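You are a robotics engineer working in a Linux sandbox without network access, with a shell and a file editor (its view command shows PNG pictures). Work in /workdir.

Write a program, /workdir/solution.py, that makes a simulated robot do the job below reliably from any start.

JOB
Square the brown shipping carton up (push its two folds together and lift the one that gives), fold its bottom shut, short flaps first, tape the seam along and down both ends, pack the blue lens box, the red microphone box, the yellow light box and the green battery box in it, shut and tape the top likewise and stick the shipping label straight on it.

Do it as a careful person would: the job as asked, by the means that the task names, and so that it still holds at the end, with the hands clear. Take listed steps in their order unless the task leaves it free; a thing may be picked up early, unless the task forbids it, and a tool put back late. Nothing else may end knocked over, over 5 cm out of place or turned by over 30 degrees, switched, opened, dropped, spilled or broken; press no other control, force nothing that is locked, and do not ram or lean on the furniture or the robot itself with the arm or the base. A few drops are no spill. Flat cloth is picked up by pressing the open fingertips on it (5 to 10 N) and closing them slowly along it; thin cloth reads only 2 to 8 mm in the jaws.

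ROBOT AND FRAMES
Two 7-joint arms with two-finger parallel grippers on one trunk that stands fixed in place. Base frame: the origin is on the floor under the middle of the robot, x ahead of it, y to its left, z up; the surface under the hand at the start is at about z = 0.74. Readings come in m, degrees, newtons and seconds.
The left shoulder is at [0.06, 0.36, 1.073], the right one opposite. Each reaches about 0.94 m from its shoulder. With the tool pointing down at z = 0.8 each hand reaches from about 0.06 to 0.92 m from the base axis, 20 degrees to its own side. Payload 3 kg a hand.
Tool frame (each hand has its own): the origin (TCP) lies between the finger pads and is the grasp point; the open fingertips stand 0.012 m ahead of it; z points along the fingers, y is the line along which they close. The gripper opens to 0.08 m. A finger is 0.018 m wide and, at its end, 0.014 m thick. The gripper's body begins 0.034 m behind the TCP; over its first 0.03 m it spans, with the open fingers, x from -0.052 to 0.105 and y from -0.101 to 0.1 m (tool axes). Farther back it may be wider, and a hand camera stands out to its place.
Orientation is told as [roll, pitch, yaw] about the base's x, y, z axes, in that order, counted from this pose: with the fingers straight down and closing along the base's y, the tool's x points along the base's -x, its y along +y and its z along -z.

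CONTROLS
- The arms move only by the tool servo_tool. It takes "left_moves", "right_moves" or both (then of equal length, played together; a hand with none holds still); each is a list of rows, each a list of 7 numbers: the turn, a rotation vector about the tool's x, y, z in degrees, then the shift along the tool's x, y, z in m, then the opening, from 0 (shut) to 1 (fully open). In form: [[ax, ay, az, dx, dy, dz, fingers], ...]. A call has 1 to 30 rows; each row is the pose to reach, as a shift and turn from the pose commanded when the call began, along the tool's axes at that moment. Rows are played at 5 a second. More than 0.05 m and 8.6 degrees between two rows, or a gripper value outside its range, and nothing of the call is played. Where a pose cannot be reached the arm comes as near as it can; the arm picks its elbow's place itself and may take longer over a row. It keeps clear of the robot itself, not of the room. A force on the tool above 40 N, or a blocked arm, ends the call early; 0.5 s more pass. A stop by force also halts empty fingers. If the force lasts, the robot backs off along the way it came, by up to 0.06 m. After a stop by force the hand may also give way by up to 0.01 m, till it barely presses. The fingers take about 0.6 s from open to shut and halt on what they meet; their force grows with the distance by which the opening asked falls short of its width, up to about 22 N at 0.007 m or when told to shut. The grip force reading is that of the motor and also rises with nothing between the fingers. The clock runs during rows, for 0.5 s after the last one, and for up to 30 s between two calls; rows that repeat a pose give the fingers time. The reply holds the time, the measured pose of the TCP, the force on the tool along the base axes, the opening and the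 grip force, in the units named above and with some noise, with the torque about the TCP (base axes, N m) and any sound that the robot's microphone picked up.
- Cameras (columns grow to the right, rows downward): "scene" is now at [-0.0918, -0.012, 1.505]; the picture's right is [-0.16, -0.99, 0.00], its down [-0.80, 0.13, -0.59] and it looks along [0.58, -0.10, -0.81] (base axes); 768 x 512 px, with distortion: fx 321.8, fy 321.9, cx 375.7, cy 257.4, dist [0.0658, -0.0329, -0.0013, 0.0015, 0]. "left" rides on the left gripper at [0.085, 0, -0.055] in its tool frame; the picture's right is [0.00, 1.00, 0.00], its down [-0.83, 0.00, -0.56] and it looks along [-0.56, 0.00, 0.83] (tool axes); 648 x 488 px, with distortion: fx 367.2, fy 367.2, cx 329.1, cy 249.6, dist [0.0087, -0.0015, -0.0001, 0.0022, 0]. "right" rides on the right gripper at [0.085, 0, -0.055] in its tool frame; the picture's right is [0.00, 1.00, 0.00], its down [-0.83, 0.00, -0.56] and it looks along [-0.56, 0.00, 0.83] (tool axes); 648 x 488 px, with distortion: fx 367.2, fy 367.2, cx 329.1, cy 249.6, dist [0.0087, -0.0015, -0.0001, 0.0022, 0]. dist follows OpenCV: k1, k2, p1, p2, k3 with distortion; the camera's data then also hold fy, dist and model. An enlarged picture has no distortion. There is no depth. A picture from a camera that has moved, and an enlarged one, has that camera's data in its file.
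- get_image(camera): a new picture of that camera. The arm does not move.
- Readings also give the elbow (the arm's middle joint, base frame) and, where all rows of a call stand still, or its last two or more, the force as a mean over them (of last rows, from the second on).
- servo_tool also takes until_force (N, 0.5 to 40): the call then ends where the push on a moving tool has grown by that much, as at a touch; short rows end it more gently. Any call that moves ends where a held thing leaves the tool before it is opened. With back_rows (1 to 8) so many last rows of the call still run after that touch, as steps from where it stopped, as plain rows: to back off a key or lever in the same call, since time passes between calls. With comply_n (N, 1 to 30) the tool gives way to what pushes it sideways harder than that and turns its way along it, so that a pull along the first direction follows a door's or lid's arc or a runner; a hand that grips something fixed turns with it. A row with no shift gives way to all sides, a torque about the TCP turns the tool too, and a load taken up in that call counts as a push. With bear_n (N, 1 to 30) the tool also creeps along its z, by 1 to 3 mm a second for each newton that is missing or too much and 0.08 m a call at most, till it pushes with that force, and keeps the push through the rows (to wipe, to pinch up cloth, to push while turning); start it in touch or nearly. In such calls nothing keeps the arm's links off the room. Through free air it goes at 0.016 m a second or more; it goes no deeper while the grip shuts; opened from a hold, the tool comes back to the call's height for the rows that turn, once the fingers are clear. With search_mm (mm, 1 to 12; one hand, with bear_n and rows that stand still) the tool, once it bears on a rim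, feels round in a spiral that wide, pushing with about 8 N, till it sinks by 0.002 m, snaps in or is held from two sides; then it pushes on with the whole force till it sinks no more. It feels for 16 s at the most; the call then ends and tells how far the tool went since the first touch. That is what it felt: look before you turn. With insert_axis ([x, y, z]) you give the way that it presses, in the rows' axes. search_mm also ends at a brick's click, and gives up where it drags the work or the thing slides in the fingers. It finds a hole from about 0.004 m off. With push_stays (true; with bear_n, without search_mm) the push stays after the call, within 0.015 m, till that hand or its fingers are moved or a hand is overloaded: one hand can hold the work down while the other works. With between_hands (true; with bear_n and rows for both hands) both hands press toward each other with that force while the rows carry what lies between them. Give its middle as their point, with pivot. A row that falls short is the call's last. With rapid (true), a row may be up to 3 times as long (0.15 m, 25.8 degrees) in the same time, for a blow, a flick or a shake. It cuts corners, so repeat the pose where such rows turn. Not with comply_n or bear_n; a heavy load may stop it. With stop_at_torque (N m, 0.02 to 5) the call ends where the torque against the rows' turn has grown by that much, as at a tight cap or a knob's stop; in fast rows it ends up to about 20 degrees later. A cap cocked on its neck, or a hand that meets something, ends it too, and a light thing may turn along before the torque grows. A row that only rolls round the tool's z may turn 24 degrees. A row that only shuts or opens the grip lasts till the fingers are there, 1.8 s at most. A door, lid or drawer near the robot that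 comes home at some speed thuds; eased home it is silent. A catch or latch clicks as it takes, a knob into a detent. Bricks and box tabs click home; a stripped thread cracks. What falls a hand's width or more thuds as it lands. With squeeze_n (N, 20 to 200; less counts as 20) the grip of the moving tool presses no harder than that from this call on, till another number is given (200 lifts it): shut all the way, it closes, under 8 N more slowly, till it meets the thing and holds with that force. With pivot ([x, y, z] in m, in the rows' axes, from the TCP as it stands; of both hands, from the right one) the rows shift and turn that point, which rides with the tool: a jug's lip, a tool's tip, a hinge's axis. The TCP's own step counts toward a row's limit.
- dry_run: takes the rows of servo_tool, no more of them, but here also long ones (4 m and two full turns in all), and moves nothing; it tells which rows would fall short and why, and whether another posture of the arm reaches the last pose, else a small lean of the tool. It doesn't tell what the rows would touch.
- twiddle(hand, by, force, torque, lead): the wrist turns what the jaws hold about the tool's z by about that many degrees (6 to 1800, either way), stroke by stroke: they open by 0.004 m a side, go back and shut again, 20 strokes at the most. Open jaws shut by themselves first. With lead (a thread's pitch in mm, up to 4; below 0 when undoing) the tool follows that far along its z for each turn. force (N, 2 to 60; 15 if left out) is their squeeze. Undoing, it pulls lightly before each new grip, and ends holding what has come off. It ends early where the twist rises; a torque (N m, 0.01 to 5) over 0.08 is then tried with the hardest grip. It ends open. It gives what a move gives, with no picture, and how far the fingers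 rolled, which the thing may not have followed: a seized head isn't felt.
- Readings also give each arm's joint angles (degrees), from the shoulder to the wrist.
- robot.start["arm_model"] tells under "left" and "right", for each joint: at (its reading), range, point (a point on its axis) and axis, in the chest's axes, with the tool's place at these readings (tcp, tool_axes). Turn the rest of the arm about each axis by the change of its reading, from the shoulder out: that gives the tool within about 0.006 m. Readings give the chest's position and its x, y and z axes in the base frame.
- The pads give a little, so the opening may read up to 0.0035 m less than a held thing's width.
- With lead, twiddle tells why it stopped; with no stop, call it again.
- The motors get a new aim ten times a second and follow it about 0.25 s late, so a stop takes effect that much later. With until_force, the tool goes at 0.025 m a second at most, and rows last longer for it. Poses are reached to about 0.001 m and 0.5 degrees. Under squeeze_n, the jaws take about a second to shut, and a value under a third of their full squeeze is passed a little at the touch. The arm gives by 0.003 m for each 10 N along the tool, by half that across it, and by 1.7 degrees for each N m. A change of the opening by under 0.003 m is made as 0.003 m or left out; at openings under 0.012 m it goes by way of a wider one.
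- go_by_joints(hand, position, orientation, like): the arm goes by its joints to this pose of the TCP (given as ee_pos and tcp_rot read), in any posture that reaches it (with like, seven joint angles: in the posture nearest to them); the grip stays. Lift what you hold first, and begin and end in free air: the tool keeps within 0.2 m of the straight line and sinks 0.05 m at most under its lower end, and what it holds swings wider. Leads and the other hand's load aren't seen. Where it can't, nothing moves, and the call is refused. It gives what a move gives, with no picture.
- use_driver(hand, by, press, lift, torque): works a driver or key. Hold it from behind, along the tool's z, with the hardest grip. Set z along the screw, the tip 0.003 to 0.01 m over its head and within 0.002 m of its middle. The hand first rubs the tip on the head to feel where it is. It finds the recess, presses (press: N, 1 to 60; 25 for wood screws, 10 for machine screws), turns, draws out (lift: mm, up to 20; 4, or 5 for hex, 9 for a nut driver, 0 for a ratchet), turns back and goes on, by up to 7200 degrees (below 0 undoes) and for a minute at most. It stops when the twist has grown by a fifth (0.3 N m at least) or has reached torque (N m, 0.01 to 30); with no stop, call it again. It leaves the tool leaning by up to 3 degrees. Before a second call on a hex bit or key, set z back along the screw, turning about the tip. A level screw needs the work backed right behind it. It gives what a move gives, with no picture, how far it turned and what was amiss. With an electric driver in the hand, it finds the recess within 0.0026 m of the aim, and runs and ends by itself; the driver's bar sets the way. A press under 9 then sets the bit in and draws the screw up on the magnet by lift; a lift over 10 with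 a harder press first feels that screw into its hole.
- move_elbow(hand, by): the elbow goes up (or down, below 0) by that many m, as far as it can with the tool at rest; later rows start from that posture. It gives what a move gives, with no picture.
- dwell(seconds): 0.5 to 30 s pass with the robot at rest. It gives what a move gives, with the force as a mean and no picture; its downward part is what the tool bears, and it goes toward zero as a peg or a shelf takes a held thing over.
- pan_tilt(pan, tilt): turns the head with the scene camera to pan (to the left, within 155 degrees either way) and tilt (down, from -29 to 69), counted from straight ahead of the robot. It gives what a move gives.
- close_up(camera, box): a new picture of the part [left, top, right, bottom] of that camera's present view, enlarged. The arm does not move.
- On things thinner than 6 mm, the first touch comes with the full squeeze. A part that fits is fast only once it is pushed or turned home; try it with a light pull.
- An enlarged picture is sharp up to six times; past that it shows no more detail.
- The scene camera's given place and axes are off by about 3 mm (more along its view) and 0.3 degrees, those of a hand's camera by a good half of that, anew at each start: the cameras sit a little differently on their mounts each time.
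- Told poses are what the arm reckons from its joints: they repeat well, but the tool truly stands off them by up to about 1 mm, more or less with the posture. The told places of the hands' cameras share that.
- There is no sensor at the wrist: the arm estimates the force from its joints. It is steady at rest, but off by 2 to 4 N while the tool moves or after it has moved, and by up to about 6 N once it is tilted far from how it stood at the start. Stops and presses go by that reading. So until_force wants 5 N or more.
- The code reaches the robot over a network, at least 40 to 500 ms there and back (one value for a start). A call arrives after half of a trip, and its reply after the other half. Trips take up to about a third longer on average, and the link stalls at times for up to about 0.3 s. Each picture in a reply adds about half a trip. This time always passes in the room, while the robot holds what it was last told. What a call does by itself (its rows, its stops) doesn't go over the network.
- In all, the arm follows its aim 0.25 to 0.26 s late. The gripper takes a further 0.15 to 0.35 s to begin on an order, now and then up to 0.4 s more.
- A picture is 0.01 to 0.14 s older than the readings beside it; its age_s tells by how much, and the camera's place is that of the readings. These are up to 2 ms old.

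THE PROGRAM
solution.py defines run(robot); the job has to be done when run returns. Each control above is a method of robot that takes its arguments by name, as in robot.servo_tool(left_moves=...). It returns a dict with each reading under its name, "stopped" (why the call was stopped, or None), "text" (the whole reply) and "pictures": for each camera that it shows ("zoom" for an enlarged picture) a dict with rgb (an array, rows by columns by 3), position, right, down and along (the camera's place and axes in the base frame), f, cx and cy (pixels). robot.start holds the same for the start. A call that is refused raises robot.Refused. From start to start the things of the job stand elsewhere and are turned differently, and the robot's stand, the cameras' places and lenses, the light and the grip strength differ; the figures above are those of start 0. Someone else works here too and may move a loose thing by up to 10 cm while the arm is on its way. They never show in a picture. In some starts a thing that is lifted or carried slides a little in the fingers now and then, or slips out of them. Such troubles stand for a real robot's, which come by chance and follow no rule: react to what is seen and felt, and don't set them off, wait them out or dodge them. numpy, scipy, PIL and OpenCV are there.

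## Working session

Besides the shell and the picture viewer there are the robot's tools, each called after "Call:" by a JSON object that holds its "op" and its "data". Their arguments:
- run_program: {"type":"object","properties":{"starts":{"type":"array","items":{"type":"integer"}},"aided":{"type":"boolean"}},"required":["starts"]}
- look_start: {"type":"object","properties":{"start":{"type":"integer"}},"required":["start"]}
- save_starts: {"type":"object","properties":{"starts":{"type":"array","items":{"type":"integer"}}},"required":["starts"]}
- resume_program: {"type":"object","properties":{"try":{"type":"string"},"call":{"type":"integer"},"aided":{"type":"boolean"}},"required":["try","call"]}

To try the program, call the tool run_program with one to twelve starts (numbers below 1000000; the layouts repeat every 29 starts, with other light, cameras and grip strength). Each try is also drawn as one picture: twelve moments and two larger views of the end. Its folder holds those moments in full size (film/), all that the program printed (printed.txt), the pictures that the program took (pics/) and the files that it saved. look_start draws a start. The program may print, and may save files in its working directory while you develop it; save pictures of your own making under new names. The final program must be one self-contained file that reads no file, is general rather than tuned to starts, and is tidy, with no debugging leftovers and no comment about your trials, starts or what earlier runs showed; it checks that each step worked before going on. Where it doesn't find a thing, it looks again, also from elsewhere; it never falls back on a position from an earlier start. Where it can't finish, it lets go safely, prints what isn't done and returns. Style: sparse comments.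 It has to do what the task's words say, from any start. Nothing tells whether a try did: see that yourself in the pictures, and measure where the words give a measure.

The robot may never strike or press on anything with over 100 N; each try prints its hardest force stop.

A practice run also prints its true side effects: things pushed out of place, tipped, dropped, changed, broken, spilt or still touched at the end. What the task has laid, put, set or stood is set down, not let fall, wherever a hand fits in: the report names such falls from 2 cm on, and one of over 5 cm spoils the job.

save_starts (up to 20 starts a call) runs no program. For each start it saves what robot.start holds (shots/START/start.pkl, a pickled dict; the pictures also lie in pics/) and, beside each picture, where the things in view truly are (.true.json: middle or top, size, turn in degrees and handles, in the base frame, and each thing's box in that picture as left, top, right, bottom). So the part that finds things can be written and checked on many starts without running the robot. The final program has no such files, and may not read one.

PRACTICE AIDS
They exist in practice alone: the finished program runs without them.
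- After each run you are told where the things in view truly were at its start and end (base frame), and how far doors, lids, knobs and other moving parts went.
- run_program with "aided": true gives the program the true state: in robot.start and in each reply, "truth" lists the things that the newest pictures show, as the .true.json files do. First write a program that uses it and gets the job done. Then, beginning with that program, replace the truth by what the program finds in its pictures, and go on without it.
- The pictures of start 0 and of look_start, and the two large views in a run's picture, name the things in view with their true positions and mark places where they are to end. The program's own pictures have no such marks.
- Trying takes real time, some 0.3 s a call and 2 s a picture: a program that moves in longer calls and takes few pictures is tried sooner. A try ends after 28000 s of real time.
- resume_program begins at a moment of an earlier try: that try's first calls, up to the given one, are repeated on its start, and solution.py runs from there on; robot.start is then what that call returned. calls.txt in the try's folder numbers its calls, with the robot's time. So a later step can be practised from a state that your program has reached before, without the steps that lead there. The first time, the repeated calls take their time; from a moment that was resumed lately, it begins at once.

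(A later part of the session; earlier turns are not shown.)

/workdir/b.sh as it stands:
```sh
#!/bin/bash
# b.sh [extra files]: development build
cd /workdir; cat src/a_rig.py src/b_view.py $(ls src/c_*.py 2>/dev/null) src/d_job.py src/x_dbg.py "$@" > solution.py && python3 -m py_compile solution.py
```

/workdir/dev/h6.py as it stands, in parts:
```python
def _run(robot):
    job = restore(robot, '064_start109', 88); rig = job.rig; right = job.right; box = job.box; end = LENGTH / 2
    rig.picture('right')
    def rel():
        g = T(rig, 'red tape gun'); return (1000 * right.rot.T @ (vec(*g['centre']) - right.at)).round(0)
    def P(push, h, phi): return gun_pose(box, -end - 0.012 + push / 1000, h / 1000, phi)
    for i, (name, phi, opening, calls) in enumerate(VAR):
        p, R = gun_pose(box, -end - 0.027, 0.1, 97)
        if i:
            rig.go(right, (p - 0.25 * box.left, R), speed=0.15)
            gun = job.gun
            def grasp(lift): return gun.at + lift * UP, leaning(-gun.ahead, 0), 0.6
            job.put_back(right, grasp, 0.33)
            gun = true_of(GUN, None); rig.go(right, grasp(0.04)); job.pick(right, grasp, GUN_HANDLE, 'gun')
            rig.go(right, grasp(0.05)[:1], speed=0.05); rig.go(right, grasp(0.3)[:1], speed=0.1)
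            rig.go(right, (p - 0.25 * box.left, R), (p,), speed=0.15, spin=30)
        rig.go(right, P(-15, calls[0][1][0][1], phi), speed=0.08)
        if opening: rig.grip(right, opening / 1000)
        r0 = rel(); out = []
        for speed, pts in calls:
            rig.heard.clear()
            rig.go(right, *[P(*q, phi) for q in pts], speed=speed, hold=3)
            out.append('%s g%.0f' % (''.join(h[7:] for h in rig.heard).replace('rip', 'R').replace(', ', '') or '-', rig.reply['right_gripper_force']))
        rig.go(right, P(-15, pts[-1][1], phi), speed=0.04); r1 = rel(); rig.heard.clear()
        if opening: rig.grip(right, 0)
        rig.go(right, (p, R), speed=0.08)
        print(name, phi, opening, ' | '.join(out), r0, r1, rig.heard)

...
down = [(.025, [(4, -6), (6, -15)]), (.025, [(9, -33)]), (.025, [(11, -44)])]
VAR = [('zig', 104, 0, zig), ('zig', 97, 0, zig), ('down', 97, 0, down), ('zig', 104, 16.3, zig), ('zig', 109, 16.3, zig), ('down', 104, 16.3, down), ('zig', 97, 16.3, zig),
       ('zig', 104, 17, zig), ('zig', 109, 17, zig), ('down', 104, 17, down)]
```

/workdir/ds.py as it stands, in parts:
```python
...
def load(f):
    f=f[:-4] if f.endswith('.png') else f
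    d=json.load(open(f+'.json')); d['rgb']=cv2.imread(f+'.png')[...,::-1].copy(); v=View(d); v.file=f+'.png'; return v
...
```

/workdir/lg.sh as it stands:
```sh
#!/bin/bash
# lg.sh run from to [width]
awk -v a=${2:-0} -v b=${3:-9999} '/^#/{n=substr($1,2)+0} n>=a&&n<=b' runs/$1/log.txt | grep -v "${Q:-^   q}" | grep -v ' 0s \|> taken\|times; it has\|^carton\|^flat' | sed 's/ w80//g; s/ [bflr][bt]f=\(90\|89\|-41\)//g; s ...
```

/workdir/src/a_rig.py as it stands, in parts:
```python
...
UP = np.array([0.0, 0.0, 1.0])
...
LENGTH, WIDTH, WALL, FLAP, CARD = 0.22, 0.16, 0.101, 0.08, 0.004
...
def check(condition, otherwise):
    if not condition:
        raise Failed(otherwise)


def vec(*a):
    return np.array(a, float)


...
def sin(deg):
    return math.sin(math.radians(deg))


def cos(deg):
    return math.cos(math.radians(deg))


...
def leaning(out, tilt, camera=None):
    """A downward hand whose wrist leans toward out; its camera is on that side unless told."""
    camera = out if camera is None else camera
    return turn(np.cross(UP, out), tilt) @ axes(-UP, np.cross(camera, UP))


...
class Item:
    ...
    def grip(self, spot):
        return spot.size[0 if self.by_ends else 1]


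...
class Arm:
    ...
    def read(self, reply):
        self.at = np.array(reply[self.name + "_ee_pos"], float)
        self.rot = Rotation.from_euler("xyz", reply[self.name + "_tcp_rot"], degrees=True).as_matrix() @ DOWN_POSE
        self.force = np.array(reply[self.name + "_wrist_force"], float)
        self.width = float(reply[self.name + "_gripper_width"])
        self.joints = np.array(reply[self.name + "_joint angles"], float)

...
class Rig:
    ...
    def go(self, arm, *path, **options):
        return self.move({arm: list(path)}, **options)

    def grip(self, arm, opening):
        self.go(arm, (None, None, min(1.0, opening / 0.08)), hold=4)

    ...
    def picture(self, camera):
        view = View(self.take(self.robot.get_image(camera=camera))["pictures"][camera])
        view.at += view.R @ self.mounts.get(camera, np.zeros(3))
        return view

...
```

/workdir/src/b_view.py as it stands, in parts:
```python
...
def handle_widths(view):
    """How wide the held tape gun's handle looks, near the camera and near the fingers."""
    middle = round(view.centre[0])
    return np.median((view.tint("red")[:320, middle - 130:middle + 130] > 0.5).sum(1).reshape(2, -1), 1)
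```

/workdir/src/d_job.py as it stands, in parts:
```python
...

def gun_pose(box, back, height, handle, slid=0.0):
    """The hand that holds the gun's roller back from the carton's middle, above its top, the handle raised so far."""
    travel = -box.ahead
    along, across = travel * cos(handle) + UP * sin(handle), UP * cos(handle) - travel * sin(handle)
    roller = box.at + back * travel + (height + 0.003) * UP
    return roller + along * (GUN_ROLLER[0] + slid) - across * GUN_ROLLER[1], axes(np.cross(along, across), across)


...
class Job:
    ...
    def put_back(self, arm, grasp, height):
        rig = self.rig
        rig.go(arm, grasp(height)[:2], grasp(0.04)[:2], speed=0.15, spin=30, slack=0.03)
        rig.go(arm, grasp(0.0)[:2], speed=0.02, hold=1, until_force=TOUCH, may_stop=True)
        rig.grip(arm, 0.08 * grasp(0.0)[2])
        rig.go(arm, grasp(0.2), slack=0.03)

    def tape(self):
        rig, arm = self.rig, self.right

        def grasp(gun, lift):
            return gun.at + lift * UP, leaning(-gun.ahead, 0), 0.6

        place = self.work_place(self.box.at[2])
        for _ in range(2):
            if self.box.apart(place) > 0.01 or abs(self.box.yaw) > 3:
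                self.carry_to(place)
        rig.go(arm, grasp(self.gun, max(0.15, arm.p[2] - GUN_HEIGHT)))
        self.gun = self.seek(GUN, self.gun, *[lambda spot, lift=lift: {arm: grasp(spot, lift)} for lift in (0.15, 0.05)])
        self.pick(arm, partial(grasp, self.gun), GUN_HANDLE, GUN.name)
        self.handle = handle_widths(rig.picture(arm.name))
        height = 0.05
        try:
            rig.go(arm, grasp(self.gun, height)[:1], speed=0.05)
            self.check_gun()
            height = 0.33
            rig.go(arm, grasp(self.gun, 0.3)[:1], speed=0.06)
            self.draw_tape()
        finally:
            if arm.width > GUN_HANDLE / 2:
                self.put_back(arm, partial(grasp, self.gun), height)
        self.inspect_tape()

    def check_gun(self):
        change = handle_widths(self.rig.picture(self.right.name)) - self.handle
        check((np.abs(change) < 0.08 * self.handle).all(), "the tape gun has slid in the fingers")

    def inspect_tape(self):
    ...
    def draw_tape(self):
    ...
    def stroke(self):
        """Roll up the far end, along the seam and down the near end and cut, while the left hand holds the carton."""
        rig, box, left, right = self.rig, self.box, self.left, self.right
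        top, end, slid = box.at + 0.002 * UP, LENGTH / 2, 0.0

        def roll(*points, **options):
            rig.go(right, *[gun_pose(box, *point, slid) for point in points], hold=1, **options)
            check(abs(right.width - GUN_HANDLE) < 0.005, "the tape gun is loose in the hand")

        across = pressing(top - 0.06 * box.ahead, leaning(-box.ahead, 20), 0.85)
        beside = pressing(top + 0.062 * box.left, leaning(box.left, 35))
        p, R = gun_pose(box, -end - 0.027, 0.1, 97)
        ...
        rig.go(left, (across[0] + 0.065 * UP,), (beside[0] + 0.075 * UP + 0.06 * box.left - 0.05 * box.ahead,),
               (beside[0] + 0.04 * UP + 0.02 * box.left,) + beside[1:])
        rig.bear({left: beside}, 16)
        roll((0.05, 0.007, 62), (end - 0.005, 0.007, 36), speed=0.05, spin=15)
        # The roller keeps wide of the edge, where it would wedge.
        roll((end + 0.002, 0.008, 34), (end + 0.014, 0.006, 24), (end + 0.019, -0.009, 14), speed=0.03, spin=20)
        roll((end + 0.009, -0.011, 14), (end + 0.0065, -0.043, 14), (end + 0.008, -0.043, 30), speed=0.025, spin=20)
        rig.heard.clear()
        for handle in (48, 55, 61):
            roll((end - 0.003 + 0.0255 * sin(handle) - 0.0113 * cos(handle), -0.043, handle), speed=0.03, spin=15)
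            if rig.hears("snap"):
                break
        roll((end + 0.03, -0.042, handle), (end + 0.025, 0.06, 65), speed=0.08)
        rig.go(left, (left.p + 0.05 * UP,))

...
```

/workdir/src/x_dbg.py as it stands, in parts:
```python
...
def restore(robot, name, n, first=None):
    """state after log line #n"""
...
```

Call:
{"op": "resume_program", "data": {"try": "064_start109", "call": 87, "aided": true}}

```text
start 109: the program ran to its end; ended at 638 s after 185 calls; force stops 0; side effects: tape gun is still touched; gear carton back bottom is still touched; gear carton front bottom is still touched; picture: runs/067_start109/film.png
truly, at the start (base frame, m): brown shipping carton middle [0.5, 0.129, 0.742], turned -86.0 degrees; blue lens box middle [0.594, 0.415, 0.766], turned -89.0 degrees; brown shipping carton inside top [0.456, 0.126, 0.823], turned -86.0 degrees; red microphone box middle [0.562, 0.329, 0.76], turned -5.0 degrees; yellow light box middle [0.461, 0.425, 0.759], turned 0.0 degrees; green battery box middle [0.439, 0.336, 0.758], turned -8.0 degrees; shipping label middle [0.538, -0.367, 0.825], turned -93.0 degrees; shallow goods tray middle [0.513, 0.378, 0.747], turned -93.0 degrees; brown shipping carton back wall middle [0.512, -0.031, 0.751], turned to 178.0 degrees (shut 90.0, open 0.0); brown shipping carton back top flap middle [0.603, -0.024, 0.751], turned to 0.0 degrees (shut 90.0, open 0.0); brown shipping carton back bottom flap middle [0.421, -0.037, 0.751], turned to 0.0 degrees (shut 90.0, open 0.0); brown shipping carton front top flap middle [0.592, 0.135, 0.742], turned to 0.0 degrees (shut 90.0, open 0.0); brown shipping carton left wall middle [0.498, 0.159, 0.748], turned to 2.0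 degrees (shut 90.0, open 0.0); brown shipping carton left top flap middle [0.585, 0.165, 0.748], turned to 0.0 degrees (shut 90.0, open 0.0); brown shipping carton front bottom flap middle [0.409, 0.122, 0.742], turned to 0.0 degrees (shut 90.0, open 0.0); brown shipping carton left bottom flap middle [0.411, 0.153, 0.748], turned to 0.0 degrees (shut 90.0, open 0.0)
truly, at the end (base frame, m): blue lens box middle [0.594, 0.415, 0.766], turned -89.0 degrees; brown shipping carton inside top [0.553, 0.04, 0.916], turned -180.0 degrees; yellow light box middle [0.461, 0.425, 0.759], turned 0.0 degrees; green battery box middle [0.439, 0.336, 0.758], turned -8.0 degrees; brown shipping carton right bottom flap middle [0.478, 0.038, 0.917], turned to 92.1 degrees (shut 90.0, open 0.0); red tape gun middle [0.751, 0.042, 1.157], turned 170.0 degrees; brown shipping carton back bottom flap middle [0.546, -0.001, 0.924], turned to 87.0 degrees (shut 90.0, open 0.0); brown shipping carton front bottom flap middle [0.552, 0.081, 0.924], turned to 87.3 degrees (shut 90.0, open 0.0); brown shipping carton right wall middle [0.438, 0.039, 0.871], turned to 87.6 degrees (shut 90.0, open 0.0); brown shipping carton left bottom flap middle [0.621, 0.042, 0.916], turned to 93.1 degrees (shut 90.0, open 0.0); brown shipping carton right top flap middle [0.438, 0.039, 0.784], turned to 0.1 degrees (shut 90.0, open 0.0); brown shipping carton left wall middle [0.661, 0.04, 0.871], turned to 87.6 degrees (shut 90.0, open 0.0); shallow goods tray middle [0.513, 0.378, 0.747], turned -93.0 degrees; carton leaflet middle [0.875, 0.167, 0.873], turned -81.0 degrees
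truly, parts that move: brown shipping carton back wall turns from 90 (shut) to 0 (open) degrees: 178 at the start, 92.4 to 178 on the way, 92.4 at the end; brown shipping carton back top flap turns from 90 (shut) to 0 (open) degrees: 0 at the start, 0 to 1.5 on the way, 1.2 at the end; brown shipping carton back bottom flap turns from 90 (shut) to 0 (open) degrees: 0 at the start, 0 to 90.3 on the way, 87 at the end; brown shipping carton front top flap turns from 90 (shut) to 0 (open) degrees: 0 at the start, -0.6 to 0.2 on the way, -0.3 at the end; brown shipping carton left wall turns from 90 (shut) to 0 (open) degrees: 2 at the start, 2 to 87.6 on the way, 87.6 at the end; brown shipping carton left top flap turns from 90 (shut) to 0 (open) degrees: 0 at the start, 0 to 0 on the way, 0 at the end; brown shipping carton front bottom flap turns from 90 (shut) to 0 (open) degrees: 0 at the start, 0 to 90.4 on the way, 87.3 at the end; brown shipping carton left bottom flap turns from 90 (shut) to 0 (open) degrees: 0 at the start, 0 to 93.4 on the way, 93.1 at the end
zig 104 0 R g22 | R g22 | R g22 [-29.  15.   2.] [-31.  16.   2.] ['heard: snap']
zig 97 0 R g22 | R g22 | R g22 [-31.  16.   2.] [-33.  16.   2.] ['heard: snap']
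down 97 0 R g21 | R g22 | R g22 [-30.  16.   2.] [-33.  16.   2.] ['heard: snap']
zig 104 16.3 R g23 | R g23 | R g22 [-31.  15.   2.] [-33.  15.   2.] ['heard: snap']
zig 109 16.3 R g22 | R g22 | R g22 [-31.  16.   3.] [-33.  17.   3.] ['heard: snap']
down 104 16.3 R g21 | R g22 | R g22 [-31.  16.   3.] [-32.  16.   3.] ['heard: snap']
zig 97 16.3 R g21 | R g22 | R g22 [-31.  16.   3.] [-33.  16.   3.] ['heard: snap']
zig 104 17 R g22 | R g22 | R g21 [-31.  16.   1.] [-33.  16.   2.] ['heard: snap']
zig 109 17 R g22 | R g22 | R g22 [-30.  16.   2.] [-32.  16.   2.] ['heard: snap']
down 104 17 R g21 | R g22 | R g22 [-30.  16.   2.] [-32.  16.   3.] ['heard: snap']
```

```bash
cd /workdir && python3 - <<'E'
s=open('dev/h6.py').read()
s=s[:s.index("VAR = [('zig'")]+'''
VAR = [('zig', 104, 17.6, zig), ('zig', 97, 17.6, zig), ('zig', 109, 17.6, zig), ('zig', 104, 18, zig), ('zig', 97, 18, zig), ('zig', 109, 18, zig), ('zig', 104, 18.4, zig), ('zig', 97, 18.4, zig), ('zig', 109, 18.4, zig)]
'''
open('dev/h6.py','w').write(s)
E
./b.sh dev/h6.py
```

```text
(no output)
```

Call:
{"op": "resume_program", "data": {"try": "064_start109", "call": 87, "aided": true}}

```text
start 109: the program ran to its end; ended at 604 s after 171 calls; force stops 0; side effects: tape gun is still touched; gear carton back bottom is still touched; gear carton front bottom is still touched; picture: runs/068_start109/film.png
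truly, at the start (base frame, m): brown shipping carton middle [0.5, 0.129, 0.742], turned -86.0 degrees; blue lens box middle [0.594, 0.415, 0.766], turned -89.0 degrees; brown shipping carton inside top [0.456, 0.126, 0.823], turned -86.0 degrees; red microphone box middle [0.562, 0.329, 0.76], turned -5.0 degrees; yellow light box middle [0.461, 0.425, 0.759], turned 0.0 degrees; green battery box middle [0.439, 0.336, 0.758], turned -8.0 degrees; shipping label middle [0.538, -0.367, 0.825], turned -93.0 degrees; shallow goods tray middle [0.513, 0.378, 0.747], turned -93.0 degrees; brown shipping carton back wall middle [0.512, -0.031, 0.751], turned to 178.0 degrees (shut 90.0, open 0.0); brown shipping carton back top flap middle [0.603, -0.024, 0.751], turned to 0.0 degrees (shut 90.0, open 0.0); brown shipping carton back bottom flap middle [0.421, -0.037, 0.751], turned to 0.0 degrees (shut 90.0, open 0.0); brown shipping carton front top flap middle [0.592, 0.135, 0.742], turned to 0.0 degrees (shut 90.0, open 0.0); brown shipping carton left wall middle [0.498, 0.159, 0.748], turned to 2.0 degrees (shut 90.0, open 0.0); brown shipping carton left top flap middle [0.585, 0.165, 0.748], turned to 0.0 degrees (shut 90.0, open 0.0); brown shipping carton front bottom flap middle [0.409, 0.122, 0.742], turned to 0.0 degrees (shut 90.0, open 0.0); brown shipping carton left bottom flap middle [0.411, 0.153, 0.748], turned to 0.0 degrees (shut 90.0, open 0.0)
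truly, at the end (base frame, m): blue lens box middle [0.594, 0.415, 0.766], turned -89.0 degrees; brown shipping carton inside top [0.553, 0.04, 0.916], turned -180.0 degrees; yellow light box middle [0.461, 0.425, 0.759], turned 0.0 degrees; green battery box middle [0.439, 0.336, 0.758], turned -8.0 degrees; brown shipping carton right bottom flap middle [0.479, 0.039, 0.917], turned to 92.2 degrees (shut 90.0, open 0.0); red tape gun middle [0.751, 0.043, 1.156], turned 175.0 degrees; brown shipping carton back bottom flap middle [0.546, -0.001, 0.922], turned to 90.3 degrees (shut 90.0, open 0.0); brown shipping carton front bottom flap middle [0.553, 0.081, 0.922], turned to 90.4 degrees (shut 90.0, open 0.0); brown shipping carton right wall middle [0.438, 0.04, 0.871], turned to 87.6 degrees (shut 90.0, open 0.0); brown shipping carton left bottom flap middle [0.621, 0.042, 0.916], turned to 93.2 degrees (shut 90.0, open 0.0); brown shipping carton right top flap middle [0.438, 0.04, 0.784], turned to 0.1 degrees (shut 90.0, open 0.0); brown shipping carton left wall middle [0.662, 0.04, 0.871], turned to 87.6 degrees (shut 90.0, open 0.0); shallow goods tray middle [0.513, 0.378, 0.747], turned -93.0 degrees; carton leaflet middle [0.875, 0.167, 0.873], turned -81.0 degrees
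truly, parts that move: brown shipping carton back wall turns from 90 (shut) to 0 (open) degrees: 178 at the start, 92.4 to 178 on the way, 92.4 at the end; brown shipping carton back top flap turns from 90 (shut) to 0 (open) degrees: 0 at the start, 0 to 1.1 on the way, 0.8 at the end; brown shipping carton back bottom flap turns from 90 (shut) to 0 (open) degrees: 0 at the start, 0 to 90.3 on the way, 90.3 at the end; brown shipping carton front top flap turns from 90 (shut) to 0 (open) degrees: 0 at the start, -0.1 to 0.2 on the way, -0 at the end; brown shipping carton left wall turns from 90 (shut) to 0 (open) degrees: 2 at the start, 2 to 87.6 on the way, 87.6 at the end; brown shipping carton left top flap turns from 90 (shut) to 0 (open) degrees: 0 at the start, 0 to 0 on the way, 0 at the end; brown shipping carton front bottom flap turns from 90 (shut) to 0 (open) degrees: 0 at the start, 0 to 90.4 on the way, 90.4 at the end; brown shipping carton left bottom flap turns from 90 (shut) to 0 (open) degrees: 0 at the start, 0 to 93.4 on the way, 93.2 at the end
zig 104 17.6 - g16 | - g16 | - g17 [-29.  16.   2.] [-31.  16.   2.] []
zig 97 17.6 - g15 | - g16 | - g21 [-30.  16.   2.] [-33.  16.   2.] []
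zig 109 17.6 - g16 | - g17 | - g22 [-30.  16.   2.] [-33.  16.   2.] []
zig 104 18 - g14 | - g15 | - g15 [-30.  16.   2.] [-33.  16.   2.] []
zig 97 18 - g14 | - g15 | - g16 [-30.  16.   2.] [-32.  16.   2.] []
zig 109 18 - g15 | - g15 | - g22 [-30.  16.   2.] [-33.  17.   2.] []
zig 104 18.4 - g13 | - g14 | - g15 [-32.  16.   2.] [-34.  16.   3.] []
zig 97 18.4 - g14 | - g14 | - g15 [-31.  15.   3.] [-33.  16.   3.] []
zig 109 18.4 - g14 | - g15 | - g15 [-32.  16.   3.] [-34.  16.   3.] []
```

```bash
cd /workdir && python3 - <<'E'
s=open('dev/h6.py').read()
s=s[:s.index("VAR = [('zig'")]+'''
fast = [(.08, [(-2, -38), (-2, -38), (8, -45)]), (.08, [(2, -22), (2, -22), (2, -22), (11, -34)]), (.08, [(4, -1), (4, -1), (4, -1), (14, -13)])]
VAR = [('fast', 104, 17.6, fast), ('fast', 97, 17.6, fast), ('fast', 109, 17.6, fast), ('fast', 104, 0, fast),
       ('zig', 104, -1, zig), ('zig', 97, -1, zig), ('zig', 109, -1, zig), ('fast', 104, -1, fast), ('fast', 97, -1, fast)]
'''
s=s.replace("if opening: rig.grip(right, opening / 1000)","if opening > 0: rig.grip(right, opening / 1000)\n        if opening < 0: rig.go(right, (None,), hold=4, squeeze_n=20)")
s=s.replace("if opening: rig.grip(right, 0)","if opening: rig.go(right, (None, None, 0.0), hold=4, squeeze_n=200)")
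open('dev/h6.py','w').write(s)
E
./b.sh dev/h6.py
```

```text
(no output)
```

Call:
{"op": "resume_program", "data": {"try": "064_start109", "call": 87, "aided": true}}

```text
start 109: the program ran to its end; ended at 588 s after 169 calls; force stops 0; side effects: tape gun is still touched; gear carton back bottom is still touched; gear carton front bottom is still touched; picture: runs/069_start109/film.png
truly, at the start (base frame, m): brown shipping carton middle [0.5, 0.129, 0.742], turned -86.0 degrees; blue lens box middle [0.594, 0.415, 0.766], turned -89.0 degrees; brown shipping carton inside top [0.456, 0.126, 0.823], turned -86.0 degrees; red microphone box middle [0.562, 0.329, 0.76], turned -5.0 degrees; yellow light box middle [0.461, 0.425, 0.759], turned 0.0 degrees; green battery box middle [0.439, 0.336, 0.758], turned -8.0 degrees; shipping label middle [0.538, -0.367, 0.825], turned -93.0 degrees; shallow goods tray middle [0.513, 0.378, 0.747], turned -93.0 degrees; brown shipping carton back wall middle [0.512, -0.031, 0.751], turned to 178.0 degrees (shut 90.0, open 0.0); brown shipping carton back top flap middle [0.603, -0.024, 0.751], turned to 0.0 degrees (shut 90.0, open 0.0); brown shipping carton back bottom flap middle [0.421, -0.037, 0.751], turned to 0.0 degrees (shut 90.0, open 0.0); brown shipping carton front top flap middle [0.592, 0.135, 0.742], turned to 0.0 degrees (shut 90.0, open 0.0); brown shipping carton left wall middle [0.498, 0.159, 0.748], turned to 2.0 degrees (shut 90.0, open 0.0); brown shipping carton left top flap middle [0.585, 0.165, 0.748], turned to 0.0 degrees (shut 90.0, open 0.0); brown shipping carton front bottom flap middle [0.409, 0.122, 0.742], turned to 0.0 degrees (shut 90.0, open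 0.0); brown shipping carton left bottom flap middle [0.411, 0.153, 0.748], turned to 0.0 degrees (shut 90.0, open 0.0)
truly, at the end (base frame, m): blue lens box middle [0.594, 0.415, 0.766], turned -89.0 degrees; brown shipping carton inside top [0.553, 0.041, 0.916], turned -180.0 degrees; yellow light box middle [0.461, 0.425, 0.759], turned 0.0 degrees; green battery box middle [0.439, 0.336, 0.758], turned -8.0 degrees; brown shipping carton right bottom flap middle [0.478, 0.038, 0.917], turned to 92.2 degrees (shut 90.0, open 0.0); red tape gun middle [0.75, 0.041, 1.156], turned 178.0 degrees; brown shipping carton back bottom flap middle [0.547, -0.001, 0.924], turned to 87.0 degrees (shut 90.0, open 0.0); brown shipping carton front bottom flap middle [0.553, 0.082, 0.924], turned to 87.2 degrees (shut 90.0, open 0.0); brown shipping carton right wall middle [0.438, 0.04, 0.871], turned to 87.6 degrees (shut 90.0, open 0.0); brown shipping carton left bottom flap middle [0.621, 0.043, 0.916], turned to 93.1 degrees (shut 90.0, open 0.0); brown shipping carton right top flap middle [0.438, 0.04, 0.784], turned to 0.1 degrees (shut 90.0, open 0.0); brown shipping carton left wall middle [0.661, 0.041, 0.871], turned to 87.6 degrees (shut 90.0, open 0.0); shallow goods tray middle [0.513, 0.378, 0.747], turned -93.0 degrees; carton leaflet middle [0.875, 0.167, 0.873], turned -81.0 degrees
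truly, parts that move: brown shipping carton back wall turns from 90 (shut) to 0 (open) degrees: 178 at the start, 92.4 to 178 on the way, 92.4 at the end; brown shipping carton back top flap turns from 90 (shut) to 0 (open) degrees: 0 at the start, 0 to 1.4 on the way, 0.9 at the end; brown shipping carton back bottom flap turns from 90 (shut) to 0 (open) degrees: 0 at the start, 0 to 90.3 on the way, 87 at the end; brown shipping carton front top flap turns from 90 (shut) to 0 (open) degrees: 0 at the start, -0.3 to 0.2 on the way, -0 at the end; brown shipping carton left wall turns from 90 (shut) to 0 (open) degrees: 2 at the start, 2 to 87.6 on the way, 87.6 at the end; brown shipping carton left top flap turns from 90 (shut) to 0 (open) degrees: 0 at the start, 0 to 0 on the way, 0 at the end; brown shipping carton front bottom flap turns from 90 (shut) to 0 (open) degrees: 0 at the start, 0 to 90.4 on the way, 87.2 at the end; brown shipping carton left bottom flap turns from 90 (shut) to 0 (open) degrees: 0 at the start, 0 to 93.4 on the way, 93.1 at the end
fast 104 17.6 - g16 | - g22 | R g22 [-29.  15.   2.] [-32.  16.   2.] ['heard: snap']
fast 97 17.6 R g16 | - g22 | R g22 [-31.  16.   2.] [-35.  16.   1.] ['heard: snap']
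fast 109 17.6 - g17 | - g22 | R g22 [-31.  16.   2.] [-34.  16.   1.] ['heard: snap']
fast 104 0 R g23 | R g22 | R g22 [-31.  16.   2.] [-33.  16.   2.] ['heard: snap']
zig 104 -1 R g22 | R g22 | R g22 [-30.  16.   2.] [-32.  16.   2.] ['heard: snap']
zig 97 -1 R g22 | R g22 | R g22 [-31.  16.   2.] [-33.  16.   2.] ['heard: snap']
zig 109 -1 R g22 | R g22 | R g21 [-31.  16.   2.] [-33.  16.   1.] ['heard: snap']
fast 104 -1 R g22 | R g22 | R g22 [-31.  16.   3.] [-34.  16.   2.] ['heard: snap']
fast 97 -1 R g22 | R g22 | R g21 [-31.  16.   3.] [-34.  16.   2.] ['heard: snap']
```

```bash
cd /workdir && python3 - <<'E'
def sub(f,a,b):
    s=open(f).read(); assert s.count(a)==1,(f,a,s.count(a)); open(f,'w').write(s.replace(a,b))
J='src/d_job.py'
sub(J,'''def gun_pose(box, back, height, handle, slid=0.0):
    """The hand that holds the gun's roller back from the carton's middle, above its top, the handle raised so far."""
''','''def gun_pose(box, back, height, handle, slid=0.0, aside=0.0):
    """The hand that holds the gun's roller back from the carton's middle, above its top, the handle raised so far."""
''')
sub(J,"roller = box.at + back * travel + (height + 0.003) * UP","roller = box.at + back * travel - aside * box.left + (height + 0.003) * UP")
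sub(J,'''    def check_gun(self):
        change = handle_widths(self.rig.picture(self.right.name)) - self.handle
        check((np.abs(change) < 0.08 * self.handle).all(), "the tape gun has slid in the fingers")
''','''    def gun_droop(self):
        """How far the roller has sunk away from the hand, as the handle's rear came nearer to the camera."""
        rear, front = handle_widths(self.rig.picture(self.right.name)) / self.handle - 1
        check(-0.07 < min(rear, front) and max(rear, front) < 0.14, "the tape gun has slid in the fingers")
        return 0.13 * max(0.0, rear)
''')
sub(J,'''            self.check_gun()
            height = 0.33''','''            self.gun_droop()
            height = 0.33''')
sub(J,"top, end, slid = box.at + 0.002 * UP, LENGTH / 2, 0.0","top, end, slid = box.at + 0.002 * UP, LENGTH / 2, 0.0")
sub(J,"gun_pose(box, *point, slid) for","gun_pose(box, *point, slid, droop) for")
sub(J,'''        self.check_gun()
        roll((-end - 0.027, -0.047, 97), speed=0.08)
        # The handle gives in the jaws, so the roller presses on the wall only while the push grows.
        roll((-end - 0.009, -0.047, 97), (-end - 0.001, -0.004, 97), (-end - 0.002, 0.012, 97), (-end + 0.008, 0.017, 97), speed=0.025)
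        landing = gun_pose(box, -end + 0.008, 0.007, 97)
''','''        droop = self.gun_droop()
        roll((-end - 0.025, -0.04, 102), speed=0.08)
        # The handle gives in the jaws, so the roller bears on this wall only while it is pushed in and a little down.
        dabs = (-0.008, -0.041), (-0.005, -0.045), (-0.007, -0.022), (-0.002, -0.033), (-0.004, -0.001), (0.001, -0.012), (-0.002, 0.012)
        roll(*[(back - end, height, 102) for back, height in dabs], (-end + 0.008, 0.017, 94), speed=0.025, spin=15)
        landing = gun_pose(box, -end + 0.008, 0.007, 94, aside=droop)
''')
sub(J,'''        for handle in (48, 55, 61):
            roll((end - 0.003 + 0.0255 * sin(handle) - 0.0113 * cos(handle), -0.043, handle), speed=0.03, spin=15)
''','''        for handle, push in ((48, 0.003), (55, 0.006), (61, 0.009), (61, 0.014)):
            roll((end - push + 0.0255 * sin(handle) - 0.0113 * cos(handle), -0.043, handle), speed=0.03, spin=15)
''')
E
cat > dev/h5.py <<'E'
def _run(robot):
    job = restore(robot, '064_start109', 309); rig = job.rig
    job.handle = vec(189, 146)
    job.draw_tape()
    job.put_back(job.right, lambda lift: (job.gun.at + lift * UP, leaning(-job.gun.ahead, 0), 0.6), 0.33)
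    job.inspect_tape()
E
./b.sh dev/h5.py; cat > tl.sh <<'E'
#!/bin/bash
# tl.sh run : compact tape log
./lg.sh $1 0 999 400 | awk '/stroke|gun_droop/{p=1} /put_back/{p=0} p||/TAPE|FAILED/' | sed 's/^#[0-9]* [0-9]*s stroke:[0-9]*\([0-9][0-9]\) L\[[^]]*\] F\[[^]]*\]\( w..\)\? R\[[^]]*\]/\1/; s/\(w2[0-9]\).*/\1/; s/ w22//; s/   > heard: /</' | grep -v "^#" | awk '{k=$2; if(k!=o||$1~/^</||$1~/TAPE/)printf "%s ", $0; o=k} END{print ""}' | sed 's/   */ /g; s/rip/R/g; s/, //g; s/TAPE \[1. 1.\] TAPE \[1. 1.\]/OK\n/g'
E
```

```text
(no output)
```

Call:
{"op": "resume_program", "data": {"try": "064_start109", "call": 307, "aided": true}}

```text
start 109: the program crashed; ended at 632 s after 14 calls; force stops 0; side effects: tape gun is still touched; picture: runs/070_start109/film.png
truly, at the start (base frame, m): brown shipping carton middle [0.5, 0.129, 0.742], turned -86.0 degrees; blue lens box middle [0.594, 0.415, 0.766], turned -89.0 degrees; brown shipping carton inside top [0.456, 0.126, 0.823], turned -86.0 degrees; red microphone box middle [0.562, 0.329, 0.76], turned -5.0 degrees; yellow light box middle [0.461, 0.425, 0.759], turned 0.0 degrees; green battery box middle [0.439, 0.336, 0.758], turned -8.0 degrees; shipping label middle [0.538, -0.367, 0.825], turned -93.0 degrees; shallow goods tray middle [0.513, 0.378, 0.747], turned -93.0 degrees; brown shipping carton back wall middle [0.512, -0.031, 0.751], turned to 178.0 degrees (shut 90.0, open 0.0); brown shipping carton back top flap middle [0.603, -0.024, 0.751], turned to 0.0 degrees (shut 90.0, open 0.0); brown shipping carton back bottom flap middle [0.421, -0.037, 0.751], turned to 0.0 degrees (shut 90.0, open 0.0); brown shipping carton front top flap middle [0.592, 0.135, 0.742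], turned to 0.0 degrees (shut 90.0, open 0.0); brown shipping carton left wall middle [0.498, 0.159, 0.748], turned to 2.0 degrees (shut 90.0, open 0.0); brown shipping carton left top flap middle [0.585, 0.165, 0.748], turned to 0.0 degrees (shut 90.0, open 0.0); brown shipping carton front bottom flap middle [0.409, 0.122, 0.742], turned to 0.0 degrees (shut 90.0, open 0.0); brown shipping carton left bottom flap middle [0.411, 0.153, 0.748], turned to 0.0 degrees (shut 90.0, open 0.0)
truly, at the end (base frame, m): red tape gun middle [0.501, -0.395, 1.074], turned 3.0 degrees; brown shipping carton right top flap middle [0.621, 0.04, 0.841], turned to 87.7 degrees (shut 90.0, open 0.0); brown shipping carton right wall middle [0.661, 0.041, 0.792], turned to 88.7 degrees (shut 90.0, open 0.0); carton leaflet middle [0.875, 0.167, 0.873], turned -81.0 degrees; brown shipping carton front bottom flap middle [0.548, 0.082, 0.742], turned to 90.0 degrees (shut 90.0, open 0.0); brown shipping carton right bottom flap middle [0.621, 0.04, 0.745], turned to 89.7 degrees (shut 90.0, open 0.0); packing tool board middle [0.482, -0.301, 0.745], turned -93.0 degrees; brown shipping carton left wall middle [0.438, 0.04, 0.792], turned to 88.7 degrees (shut 90.0, open 0.0); brown shipping carton back wall middle [0.551, -0.041, 0.792], turned to 91.3 degrees (shut 90.0, open 0.0); brown shipping carton back bottom flap middle [0.551, -0.001, 0.742], turned to 90.0 degrees (shut 90.0, open 0.0); brown shipping carton left bottom flap middle [0.478, 0.041, 0.745], turned to 89.7 degrees (shut 90.0, open 0.0)
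truly, parts that move: brown shipping carton back wall turns from 90 (shut) to 0 (open) degrees: 178 at the start, 91.3 to 178 on the way, 91.3 at the end; brown shipping carton back top flap turns from 90 (shut) to 0 (open) degrees: 0 at the start, -83.3 to 86.8 on the way, 42.7 at the end; brown shipping carton back bottom flap turns from 90 (shut) to 0 (open) degrees: 0 at the start, 0 to 90.4 on the way, 90 at the end; brown shipping carton front top flap turns from 90 (shut) to 0 (open) degrees: 0 at the start, -83.1 to 86.4 on the way, 42.5 at the end; brown shipping carton left wall turns from 90 (shut) to 0 (open) degrees: 2 at the start, 2 to 88.7 on the way, 88.7 at the end; brown shipping carton left top flap turns from 90 (shut) to 0 (open) degrees: 0 at the start, 0 to 0 on the way, 0 at the end; brown shipping carton front bottom flap turns from 90 (shut) to 0 (open) degrees: 0 at the start, 0 to 90.4 on the way, 90 at the end; brown shipping carton left bottom flap turns from 90 (shut) to 0 (open) degrees: 0 at the start, 0 to 93.4 on the way, 89.7 at the end
failed: there is nothing under the hand
Traceback (most recent call last):
  File "solution.py", line 1322, in run
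    try: _run(robot)
         ~~~~^^^^^^^
  File "solution.py", line 1333, in _run
    job.draw_tape()
    ~~~~~~~~~~~~~^^
  File "solution.py", line 1029, in draw_tape
    self.stroke()
    ~~~~~~~~~~~^^
  File "solution.py", line 1053, in stroke
    rig.bear({left: across}, 16)
    ~~~~~~~~^^^^^^^^^^^^^^^^^^^^
  File "solution.py", line 307, in bear
    check(max(missing.values()) < 0.6 * force, "there is nothing under the hand")
    ~~~~~^^^^^^^^^^^^^^^^^^^^^^^^^^^^^^^^^^^^^^^^^^^^^^^^^^^^^^^^^^^^^^^^^^^^^^^^
  File "solution.py", line 36, in check
    raise Failed(otherwise)
<run_path>.Failed: there is nothing under the hand
```

```bash
cd /workdir && sed -i 's/, 309)/, 308)/' dev/h5.py && ./b.sh dev/h5.py
```

```text
(no output)
```

Call:
{"op": "resume_program", "data": {"try": "064_start109", "call": 307, "aided": true}}

```text
start 109: the program ran to its end; ended at 711 s after 43 calls; force stops 0; side effects: none; picture: runs/071_start109/film.png
truly, at the start (base frame, m): brown shipping carton middle [0.5, 0.129, 0.742], turned -86.0 degrees; blue lens box middle [0.594, 0.415, 0.766], turned -89.0 degrees; brown shipping carton inside top [0.456, 0.126, 0.823], turned -86.0 degrees; red microphone box middle [0.562, 0.329, 0.76], turned -5.0 degrees; yellow light box middle [0.461, 0.425, 0.759], turned 0.0 degrees; green battery box middle [0.439, 0.336, 0.758], turned -8.0 degrees; shipping label middle [0.538, -0.367, 0.825], turned -93.0 degrees; shallow goods tray middle [0.513, 0.378, 0.747], turned -93.0 degrees; brown shipping carton back wall middle [0.512, -0.031, 0.751], turned to 178.0 degrees (shut 90.0, open 0.0); brown shipping carton back top flap middle [0.603, -0.024, 0.751], turned to 0.0 degrees (shut 90.0,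 open 0.0); brown shipping carton back bottom flap middle [0.421, -0.037, 0.751], turned to 0.0 degrees (shut 90.0, open 0.0); brown shipping carton front top flap middle [0.592, 0.135, 0.742], turned to 0.0 degrees (shut 90.0, open 0.0); brown shipping carton left wall middle [0.498, 0.159, 0.748], turned to 2.0 degrees (shut 90.0, open 0.0); brown shipping carton left top flap middle [0.585, 0.165, 0.748], turned to 0.0 degrees (shut 90.0, open 0.0); brown shipping carton front bottom flap middle [0.409, 0.122, 0.742], turned to 0.0 degrees (shut 90.0, open 0.0); brown shipping carton left bottom flap middle [0.411, 0.153, 0.748], turned to 0.0 degrees (shut 90.0, open 0.0)
truly, at the end (base frame, m): brown shipping carton middle [0.548, 0.122, 0.792], turned 0.0 degrees; brown shipping carton back top flap middle [0.552, -0.001, 0.843], turned to 90.1 degrees (shut 90.0, open 0.0); brown shipping carton front top flap middle [0.548, 0.082, 0.843], turned to 90.2 degrees (shut 90.0, open 0.0); brown shipping carton back wall middle [0.552, -0.041, 0.792], turned to 91.2 degrees (shut 90.0, open 0.0); red tape gun middle [0.492, -0.242, 0.779], turned -4.0 degrees; brown shipping carton right top flap middle [0.621, 0.04, 0.839], turned to 89.9 degrees (shut 90.0, open 0.0); brown shipping carton left top flap middle [0.479, 0.041, 0.839], turned to 89.9 degrees (shut 90.0, open 0.0); brown shipping carton left wall middle [0.438, 0.04, 0.792], turned to 88.8 degrees (shut 90.0, open 0.0); brown shipping carton right wall middle [0.662, 0.041, 0.792], turned to 88.8 degrees (shut 90.0, open 0.0); shallow goods tray middle [0.513, 0.378, 0.747], turned -93.0 degrees; packing tool board middle [0.482, -0.301, 0.745], turned -93.0 degrees; carton leaflet middle [0.875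, 0.167, 0.873], turned -81.0 degrees
truly, parts that move: brown shipping carton back wall turns from 90 (shut) to 0 (open) degrees: 178 at the start, 91.2 to 178 on the way, 91.2 at the end; brown shipping carton back top flap turns from 90 (shut) to 0 (open) degrees: 0 at the start, 0 to 90.3 on the way, 90.1 at the end; brown shipping carton back bottom flap turns from 90 (shut) to 0 (open) degrees: 0 at the start, 0 to 90 on the way, 90 at the end; brown shipping carton front top flap turns from 90 (shut) to 0 (open) degrees: 0 at the start, 0 to 90.3 on the way, 90.2 at the end; brown shipping carton left wall turns from 90 (shut) to 0 (open) degrees: 2 at the start, 2 to 88.8 on the way, 88.8 at the end; brown shipping carton left top flap turns from 90 (shut) to 0 (open) degrees: 0 at the start, 0 to 90 on the way, 89.9 at the end; brown shipping carton front bottom flap turns from 90 (shut) to 0 (open) degrees: 0 at the start, 0 to 90 on the way, 90 at the end; brown shipping carton left bottom flap turns from 90 (shut) to 0 (open) degrees: 0 at the start, 0 to 0 on the way, 0 at the end
```

```bash
cd /workdir && ./tl.sh 071_start109; ./lg.sh 071_start109 0 999 200 | grep -o "stroke.*" | sed 's/L\[[^]]*\] F\[[^]]*\]//; s/ [bflr][bt]f=[0-9]*//g' | tail -14 | cut -c1-120
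```

```text
50 F[2,3,-5] 52 F[2,2,-6] 53 F[2,3,-5] GUN [207. 156.] 55 F[2,4,-4] 58 F[3,4,-6] w23 <R 58 F[2,3,-6] <R 60 F[2,3,-5] 60 F[3,3,6] <R 60 F[3,3,3] 62 F[3,3,4] <RR 63 F[2,4,3] 65 F[2,3,4] 65 F[2,4,3] 66 F[3,2,1] <RRR 66 F[2,3,1] <RR 68 F[2,3,-3] 69 F[0,3,-5] w23 <RRsnapR 72 F[1,3,-6] w23 72 F[-1,2,-4] w23 <snap 75 F[1,2,-6] 76 F[1,3,-4] TAPE [1. .9] TAPE [1. 1.] 
stroke:1060  w67 R[.696,.027,1.026] F[3,3,6] w22  gun[.709,.03,.994] y142 t93
stroke:1060  w67 R[.696,.027,1.026] F[3,3,3] w22 
stroke:1062  w67 R[.616,.027,1.03] F[3,3,4] w22  gun[.633,.03,1.0] y62 t93
stroke:1063  R[.616,.027,1.03] F[2,4,3] w22 
stroke:1065  R[.616,.027,1.03] F[2,3,4] w22 
stroke:1065  R[.616,.027,1.03] F[2,4,3] w22 
stroke:1066  R[.457,.028,1.022] F[3,2,1] w22  gun[.485,.03,1.005] y7 t93
stroke:1066  R[.324,.028,.981] F[2,3,1] w22  gun[.358,.031,.978] y3 t91
stroke:1068  R[.261,.028,.91] F[2,3,-3] w22  gun[.293,.031,.92] y3 t91
stroke:1069  R[.298,.028,.917] F[0,3,-5] w23  gun[.332,.03,.916] y3 t92
stroke:1072  R[.339,.028,.953] F[1,3,-6] w23  gun[.37,.03,.941] y5 t92
stroke:1072  R[.358,.028,.963] F[-1,2,-4] w23  gun[.388,.03,.947] y5 t92
stroke:1075  R[.371,.028,1.076] F[1,2,-6] w22  gun[.398,.03,1.056] y7 t92
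stroke:1076  R[.371,.028,1.076] F[1,3,-4] w22 
```

```bash
cd /workdir && python3 - <<'E'
import cv2,glob,numpy as np
fs=sorted(glob.glob('runs/071_start109/pics/*_left.png'))[-1:]+sorted(glob.glob('runs/071_start109/pics/*_right.png'))[-1:]
ims=[cv2.resize(cv2.imread(f)[100:230,230:420],None,fx=3.4,fy=3.4,interpolation=cv2.INTER_CUBIC) for f in fs]
cv2.imwrite('/tmp/s.png',np.hstack(ims))
E
```

```text
(no output)
```

View /tmp/s.png

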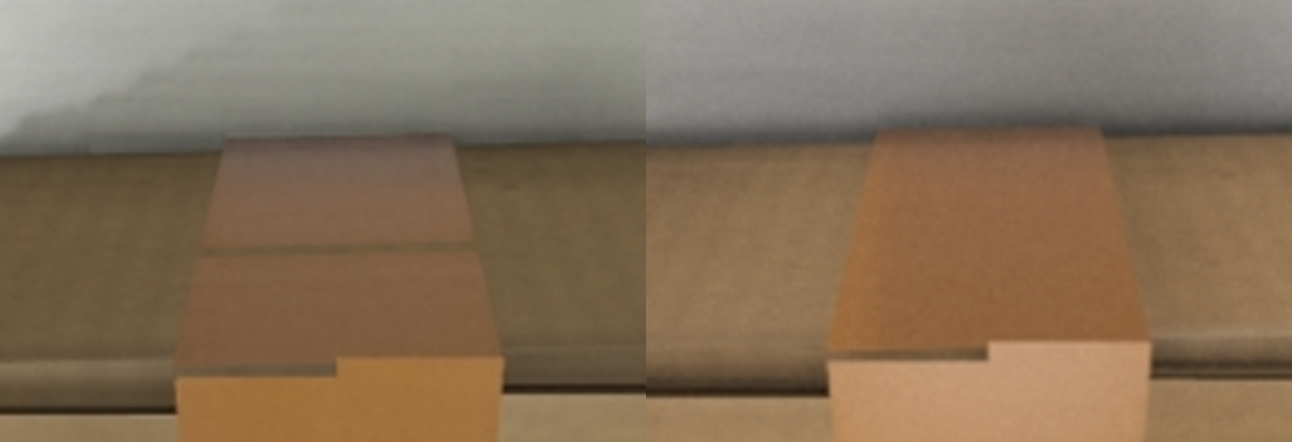

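```bash
cd /workdir && python3 - <<'E'
def sub(f,a,b):
    s=open(f).read(); assert s.count(a)==1,(f,a,s.count(a)); open(f,'w').write(s.replace(a,b))
J='src/d_job.py'
sub(J,'''        dabs = (-0.008, -0.041), (-0.005, -0.045), (-0.007, -0.022), (-0.002, -0.033), (-0.004, -0.001), (0.001, -0.012), (-0.002, 0.012)
        roll(*[(back - end, height, 102) for back, height in dabs], (-end + 0.008, 0.017, 94), speed=0.025, spin=15)
''','''        for back, height in ((-end - 0.004, -0.046), (-end - 0.001, -0.033), (-end + 0.002, -0.012)):
            roll((back - 0.005, height + 0.007, 102), (back, height, 102), speed=0.025)
        roll((-end - 0.002, 0.012, 102), (-end + 0.008, 0.017, 94), speed=0.025, spin=15)
''')
E
./b.sh dev/h5.py
```

```text
(no output)
```

Call:
{"op": "resume_program", "data": {"try": "064_start109", "call": 307, "aided": true}}

```text
start 109: the program ran to its end; ended at 712 s after 44 calls; force stops 0; side effects: none; picture: runs/072_start109/film.png
truly, at the start (base frame, m): brown shipping carton middle [0.5, 0.129, 0.742], turned -86.0 degrees; blue lens box middle [0.594, 0.415, 0.766], turned -89.0 degrees; brown shipping carton inside top [0.456, 0.126, 0.823], turned -86.0 degrees; red microphone box middle [0.562, 0.329, 0.76], turned -5.0 degrees; yellow light box middle [0.461, 0.425, 0.759], turned 0.0 degrees; green battery box middle [0.439, 0.336, 0.758], turned -8.0 degrees; shipping label middle [0.538, -0.367, 0.825], turned -93.0 degrees; shallow goods tray middle [0.513, 0.378, 0.747], turned -93.0 degrees; brown shipping carton back wall middle [0.512, -0.031, 0.751], turned to 178.0 degrees (shut 90.0, open 0.0); brown shipping carton back top flap middle [0.603, -0.024, 0.751], turned to 0.0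 degrees (shut 90.0, open 0.0); brown shipping carton back bottom flap middle [0.421, -0.037, 0.751], turned to 0.0 degrees (shut 90.0, open 0.0); brown shipping carton front top flap middle [0.592, 0.135, 0.742], turned to 0.0 degrees (shut 90.0, open 0.0); brown shipping carton left wall middle [0.498, 0.159, 0.748], turned to 2.0 degrees (shut 90.0, open 0.0); brown shipping carton left top flap middle [0.585, 0.165, 0.748], turned to 0.0 degrees (shut 90.0, open 0.0); brown shipping carton front bottom flap middle [0.409, 0.122, 0.742], turned to 0.0 degrees (shut 90.0, open 0.0); brown shipping carton left bottom flap middle [0.411, 0.153, 0.748], turned to 0.0 degrees (shut 90.0, open 0.0)
truly, at the end (base frame, m): brown shipping carton middle [0.549, 0.122, 0.792], turned 0.0 degrees; brown shipping carton front top flap middle [0.549, 0.082, 0.843], turned to 90.2 degrees (shut 90.0, open 0.0); brown shipping carton back top flap middle [0.553, 0.0, 0.843], turned to 90.1 degrees (shut 90.0, open 0.0); brown shipping carton back wall middle [0.553, -0.041, 0.792], turned to 91.2 degrees (shut 90.0, open 0.0); red tape gun middle [0.492, -0.242, 0.779], turned -3.0 degrees; brown shipping carton left top flap middle [0.48, 0.041, 0.839], turned to 89.9 degrees (shut 90.0, open 0.0); brown shipping carton right top flap middle [0.622, 0.04, 0.839], turned to 89.9 degrees (shut 90.0, open 0.0); brown shipping carton left wall middle [0.439, 0.04, 0.792], turned to 88.8 degrees (shut 90.0, open 0.0); brown shipping carton right wall middle [0.663, 0.041, 0.792], turned to 88.8 degrees (shut 90.0, open 0.0); brown shipping carton back bottom flap middle [0.553, 0.0, 0.742], turned to 90.0 degrees (shut 90.0, open 0.0); shallow goods tray middle [0.513, 0.378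, 0.747], turned -93.0 degrees; packing tool board middle [0.482, -0.301, 0.745], turned -93.0 degrees; carton leaflet middle [0.875, 0.167, 0.873], turned -81.0 degrees
truly, parts that move: brown shipping carton back wall turns from 90 (shut) to 0 (open) degrees: 178 at the start, 91.2 to 178 on the way, 91.2 at the end; brown shipping carton back top flap turns from 90 (shut) to 0 (open) degrees: 0 at the start, 0 to 90.3 on the way, 90.1 at the end; brown shipping carton back bottom flap turns from 90 (shut) to 0 (open) degrees: 0 at the start, 0 to 90 on the way, 90 at the end; brown shipping carton front top flap turns from 90 (shut) to 0 (open) degrees: 0 at the start, 0 to 90.3 on the way, 90.2 at the end; brown shipping carton left wall turns from 90 (shut) to 0 (open) degrees: 2 at the start, 2 to 88.8 on the way, 88.8 at the end; brown shipping carton left top flap turns from 90 (shut) to 0 (open) degrees: 0 at the start, 0 to 90 on the way, 89.9 at the end; brown shipping carton front bottom flap turns from 90 (shut) to 0 (open) degrees: 0 at the start, 0 to 90 on the way, 90 at the end; brown shipping carton left bottom flap turns from 90 (shut) to 0 (open) degrees: 0 at the start, 0 to 0 on the way, 0 at the end
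```

```bash
cd /workdir && ./tl.sh 072_start109; cat > ends.py <<'E'
import cv2,glob,numpy as np,sys,re,json
rows=[]
for run in sys.argv[1:]:
    log=open(f'runs/{run}/log.txt').read(); calls=sorted(glob.glob(f'runs/{run}/pics/*.json'))
    ims=[]
    for f in calls:
        if 'scene' in f or 'zoom' in f or 'true' in f: continue
        d=json.load(open(f)); z=d['position'][2]; al=d['along']
        if abs(abs(al[0])-.56)<.03 and abs(al[1])<.05 and abs(al[2]+.83)<.02 and min(abs(z-1.008),abs(z-1.087))<.004 and abs(d['position'][1])<.16:
            ims.append(cv2.resize(cv2.imread(f[:-5]+'.png')[110:230,250:410],None,fx=2,fy=2,interpolation=cv2.INTER_CUBIC))
    ims=(ims[-4:]+[np.zeros((240,320,3),np.uint8)]*4)[:4]; r=np.hstack(ims); cv2.putText(r,run,(2,14),0,.5,(0,0,255),1); rows.append(r)
cv2.imwrite('/tmp/s.png',np.vstack(rows))
E
python3 ends.py 072_start109 064_start111 064_start113 064_start114 064_start115
```

```text
50 F[2,3,-5] 52 F[2,2,-6] 53 F[2,3,-5] GUN [207. 156.] 55 F[2,4,-4] 58 F[5,3,-4] w23 58 F[7,3,-3] w23 <R 58 F[7,2,-3] w24 <R 59 F[2,4,-5] 61 F[2,2,5] <R 63 F[4,3,6] <RR 64 F[1,3,4] 66 F[2,3,4] 67 F[3,2,2] w23 <RR 67 F[3,2,2] <RRR 69 F[3,4,-3] 70 F[2,4,-5] w23 <RRsnapR 73 F[2,3,-6] w23 73 F[-2,2,-5] w23 <snap 76 F[1,3,-6] 77 F[1,4,-4] TAPE [1. .9] TAPE [1. 1.] 
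```

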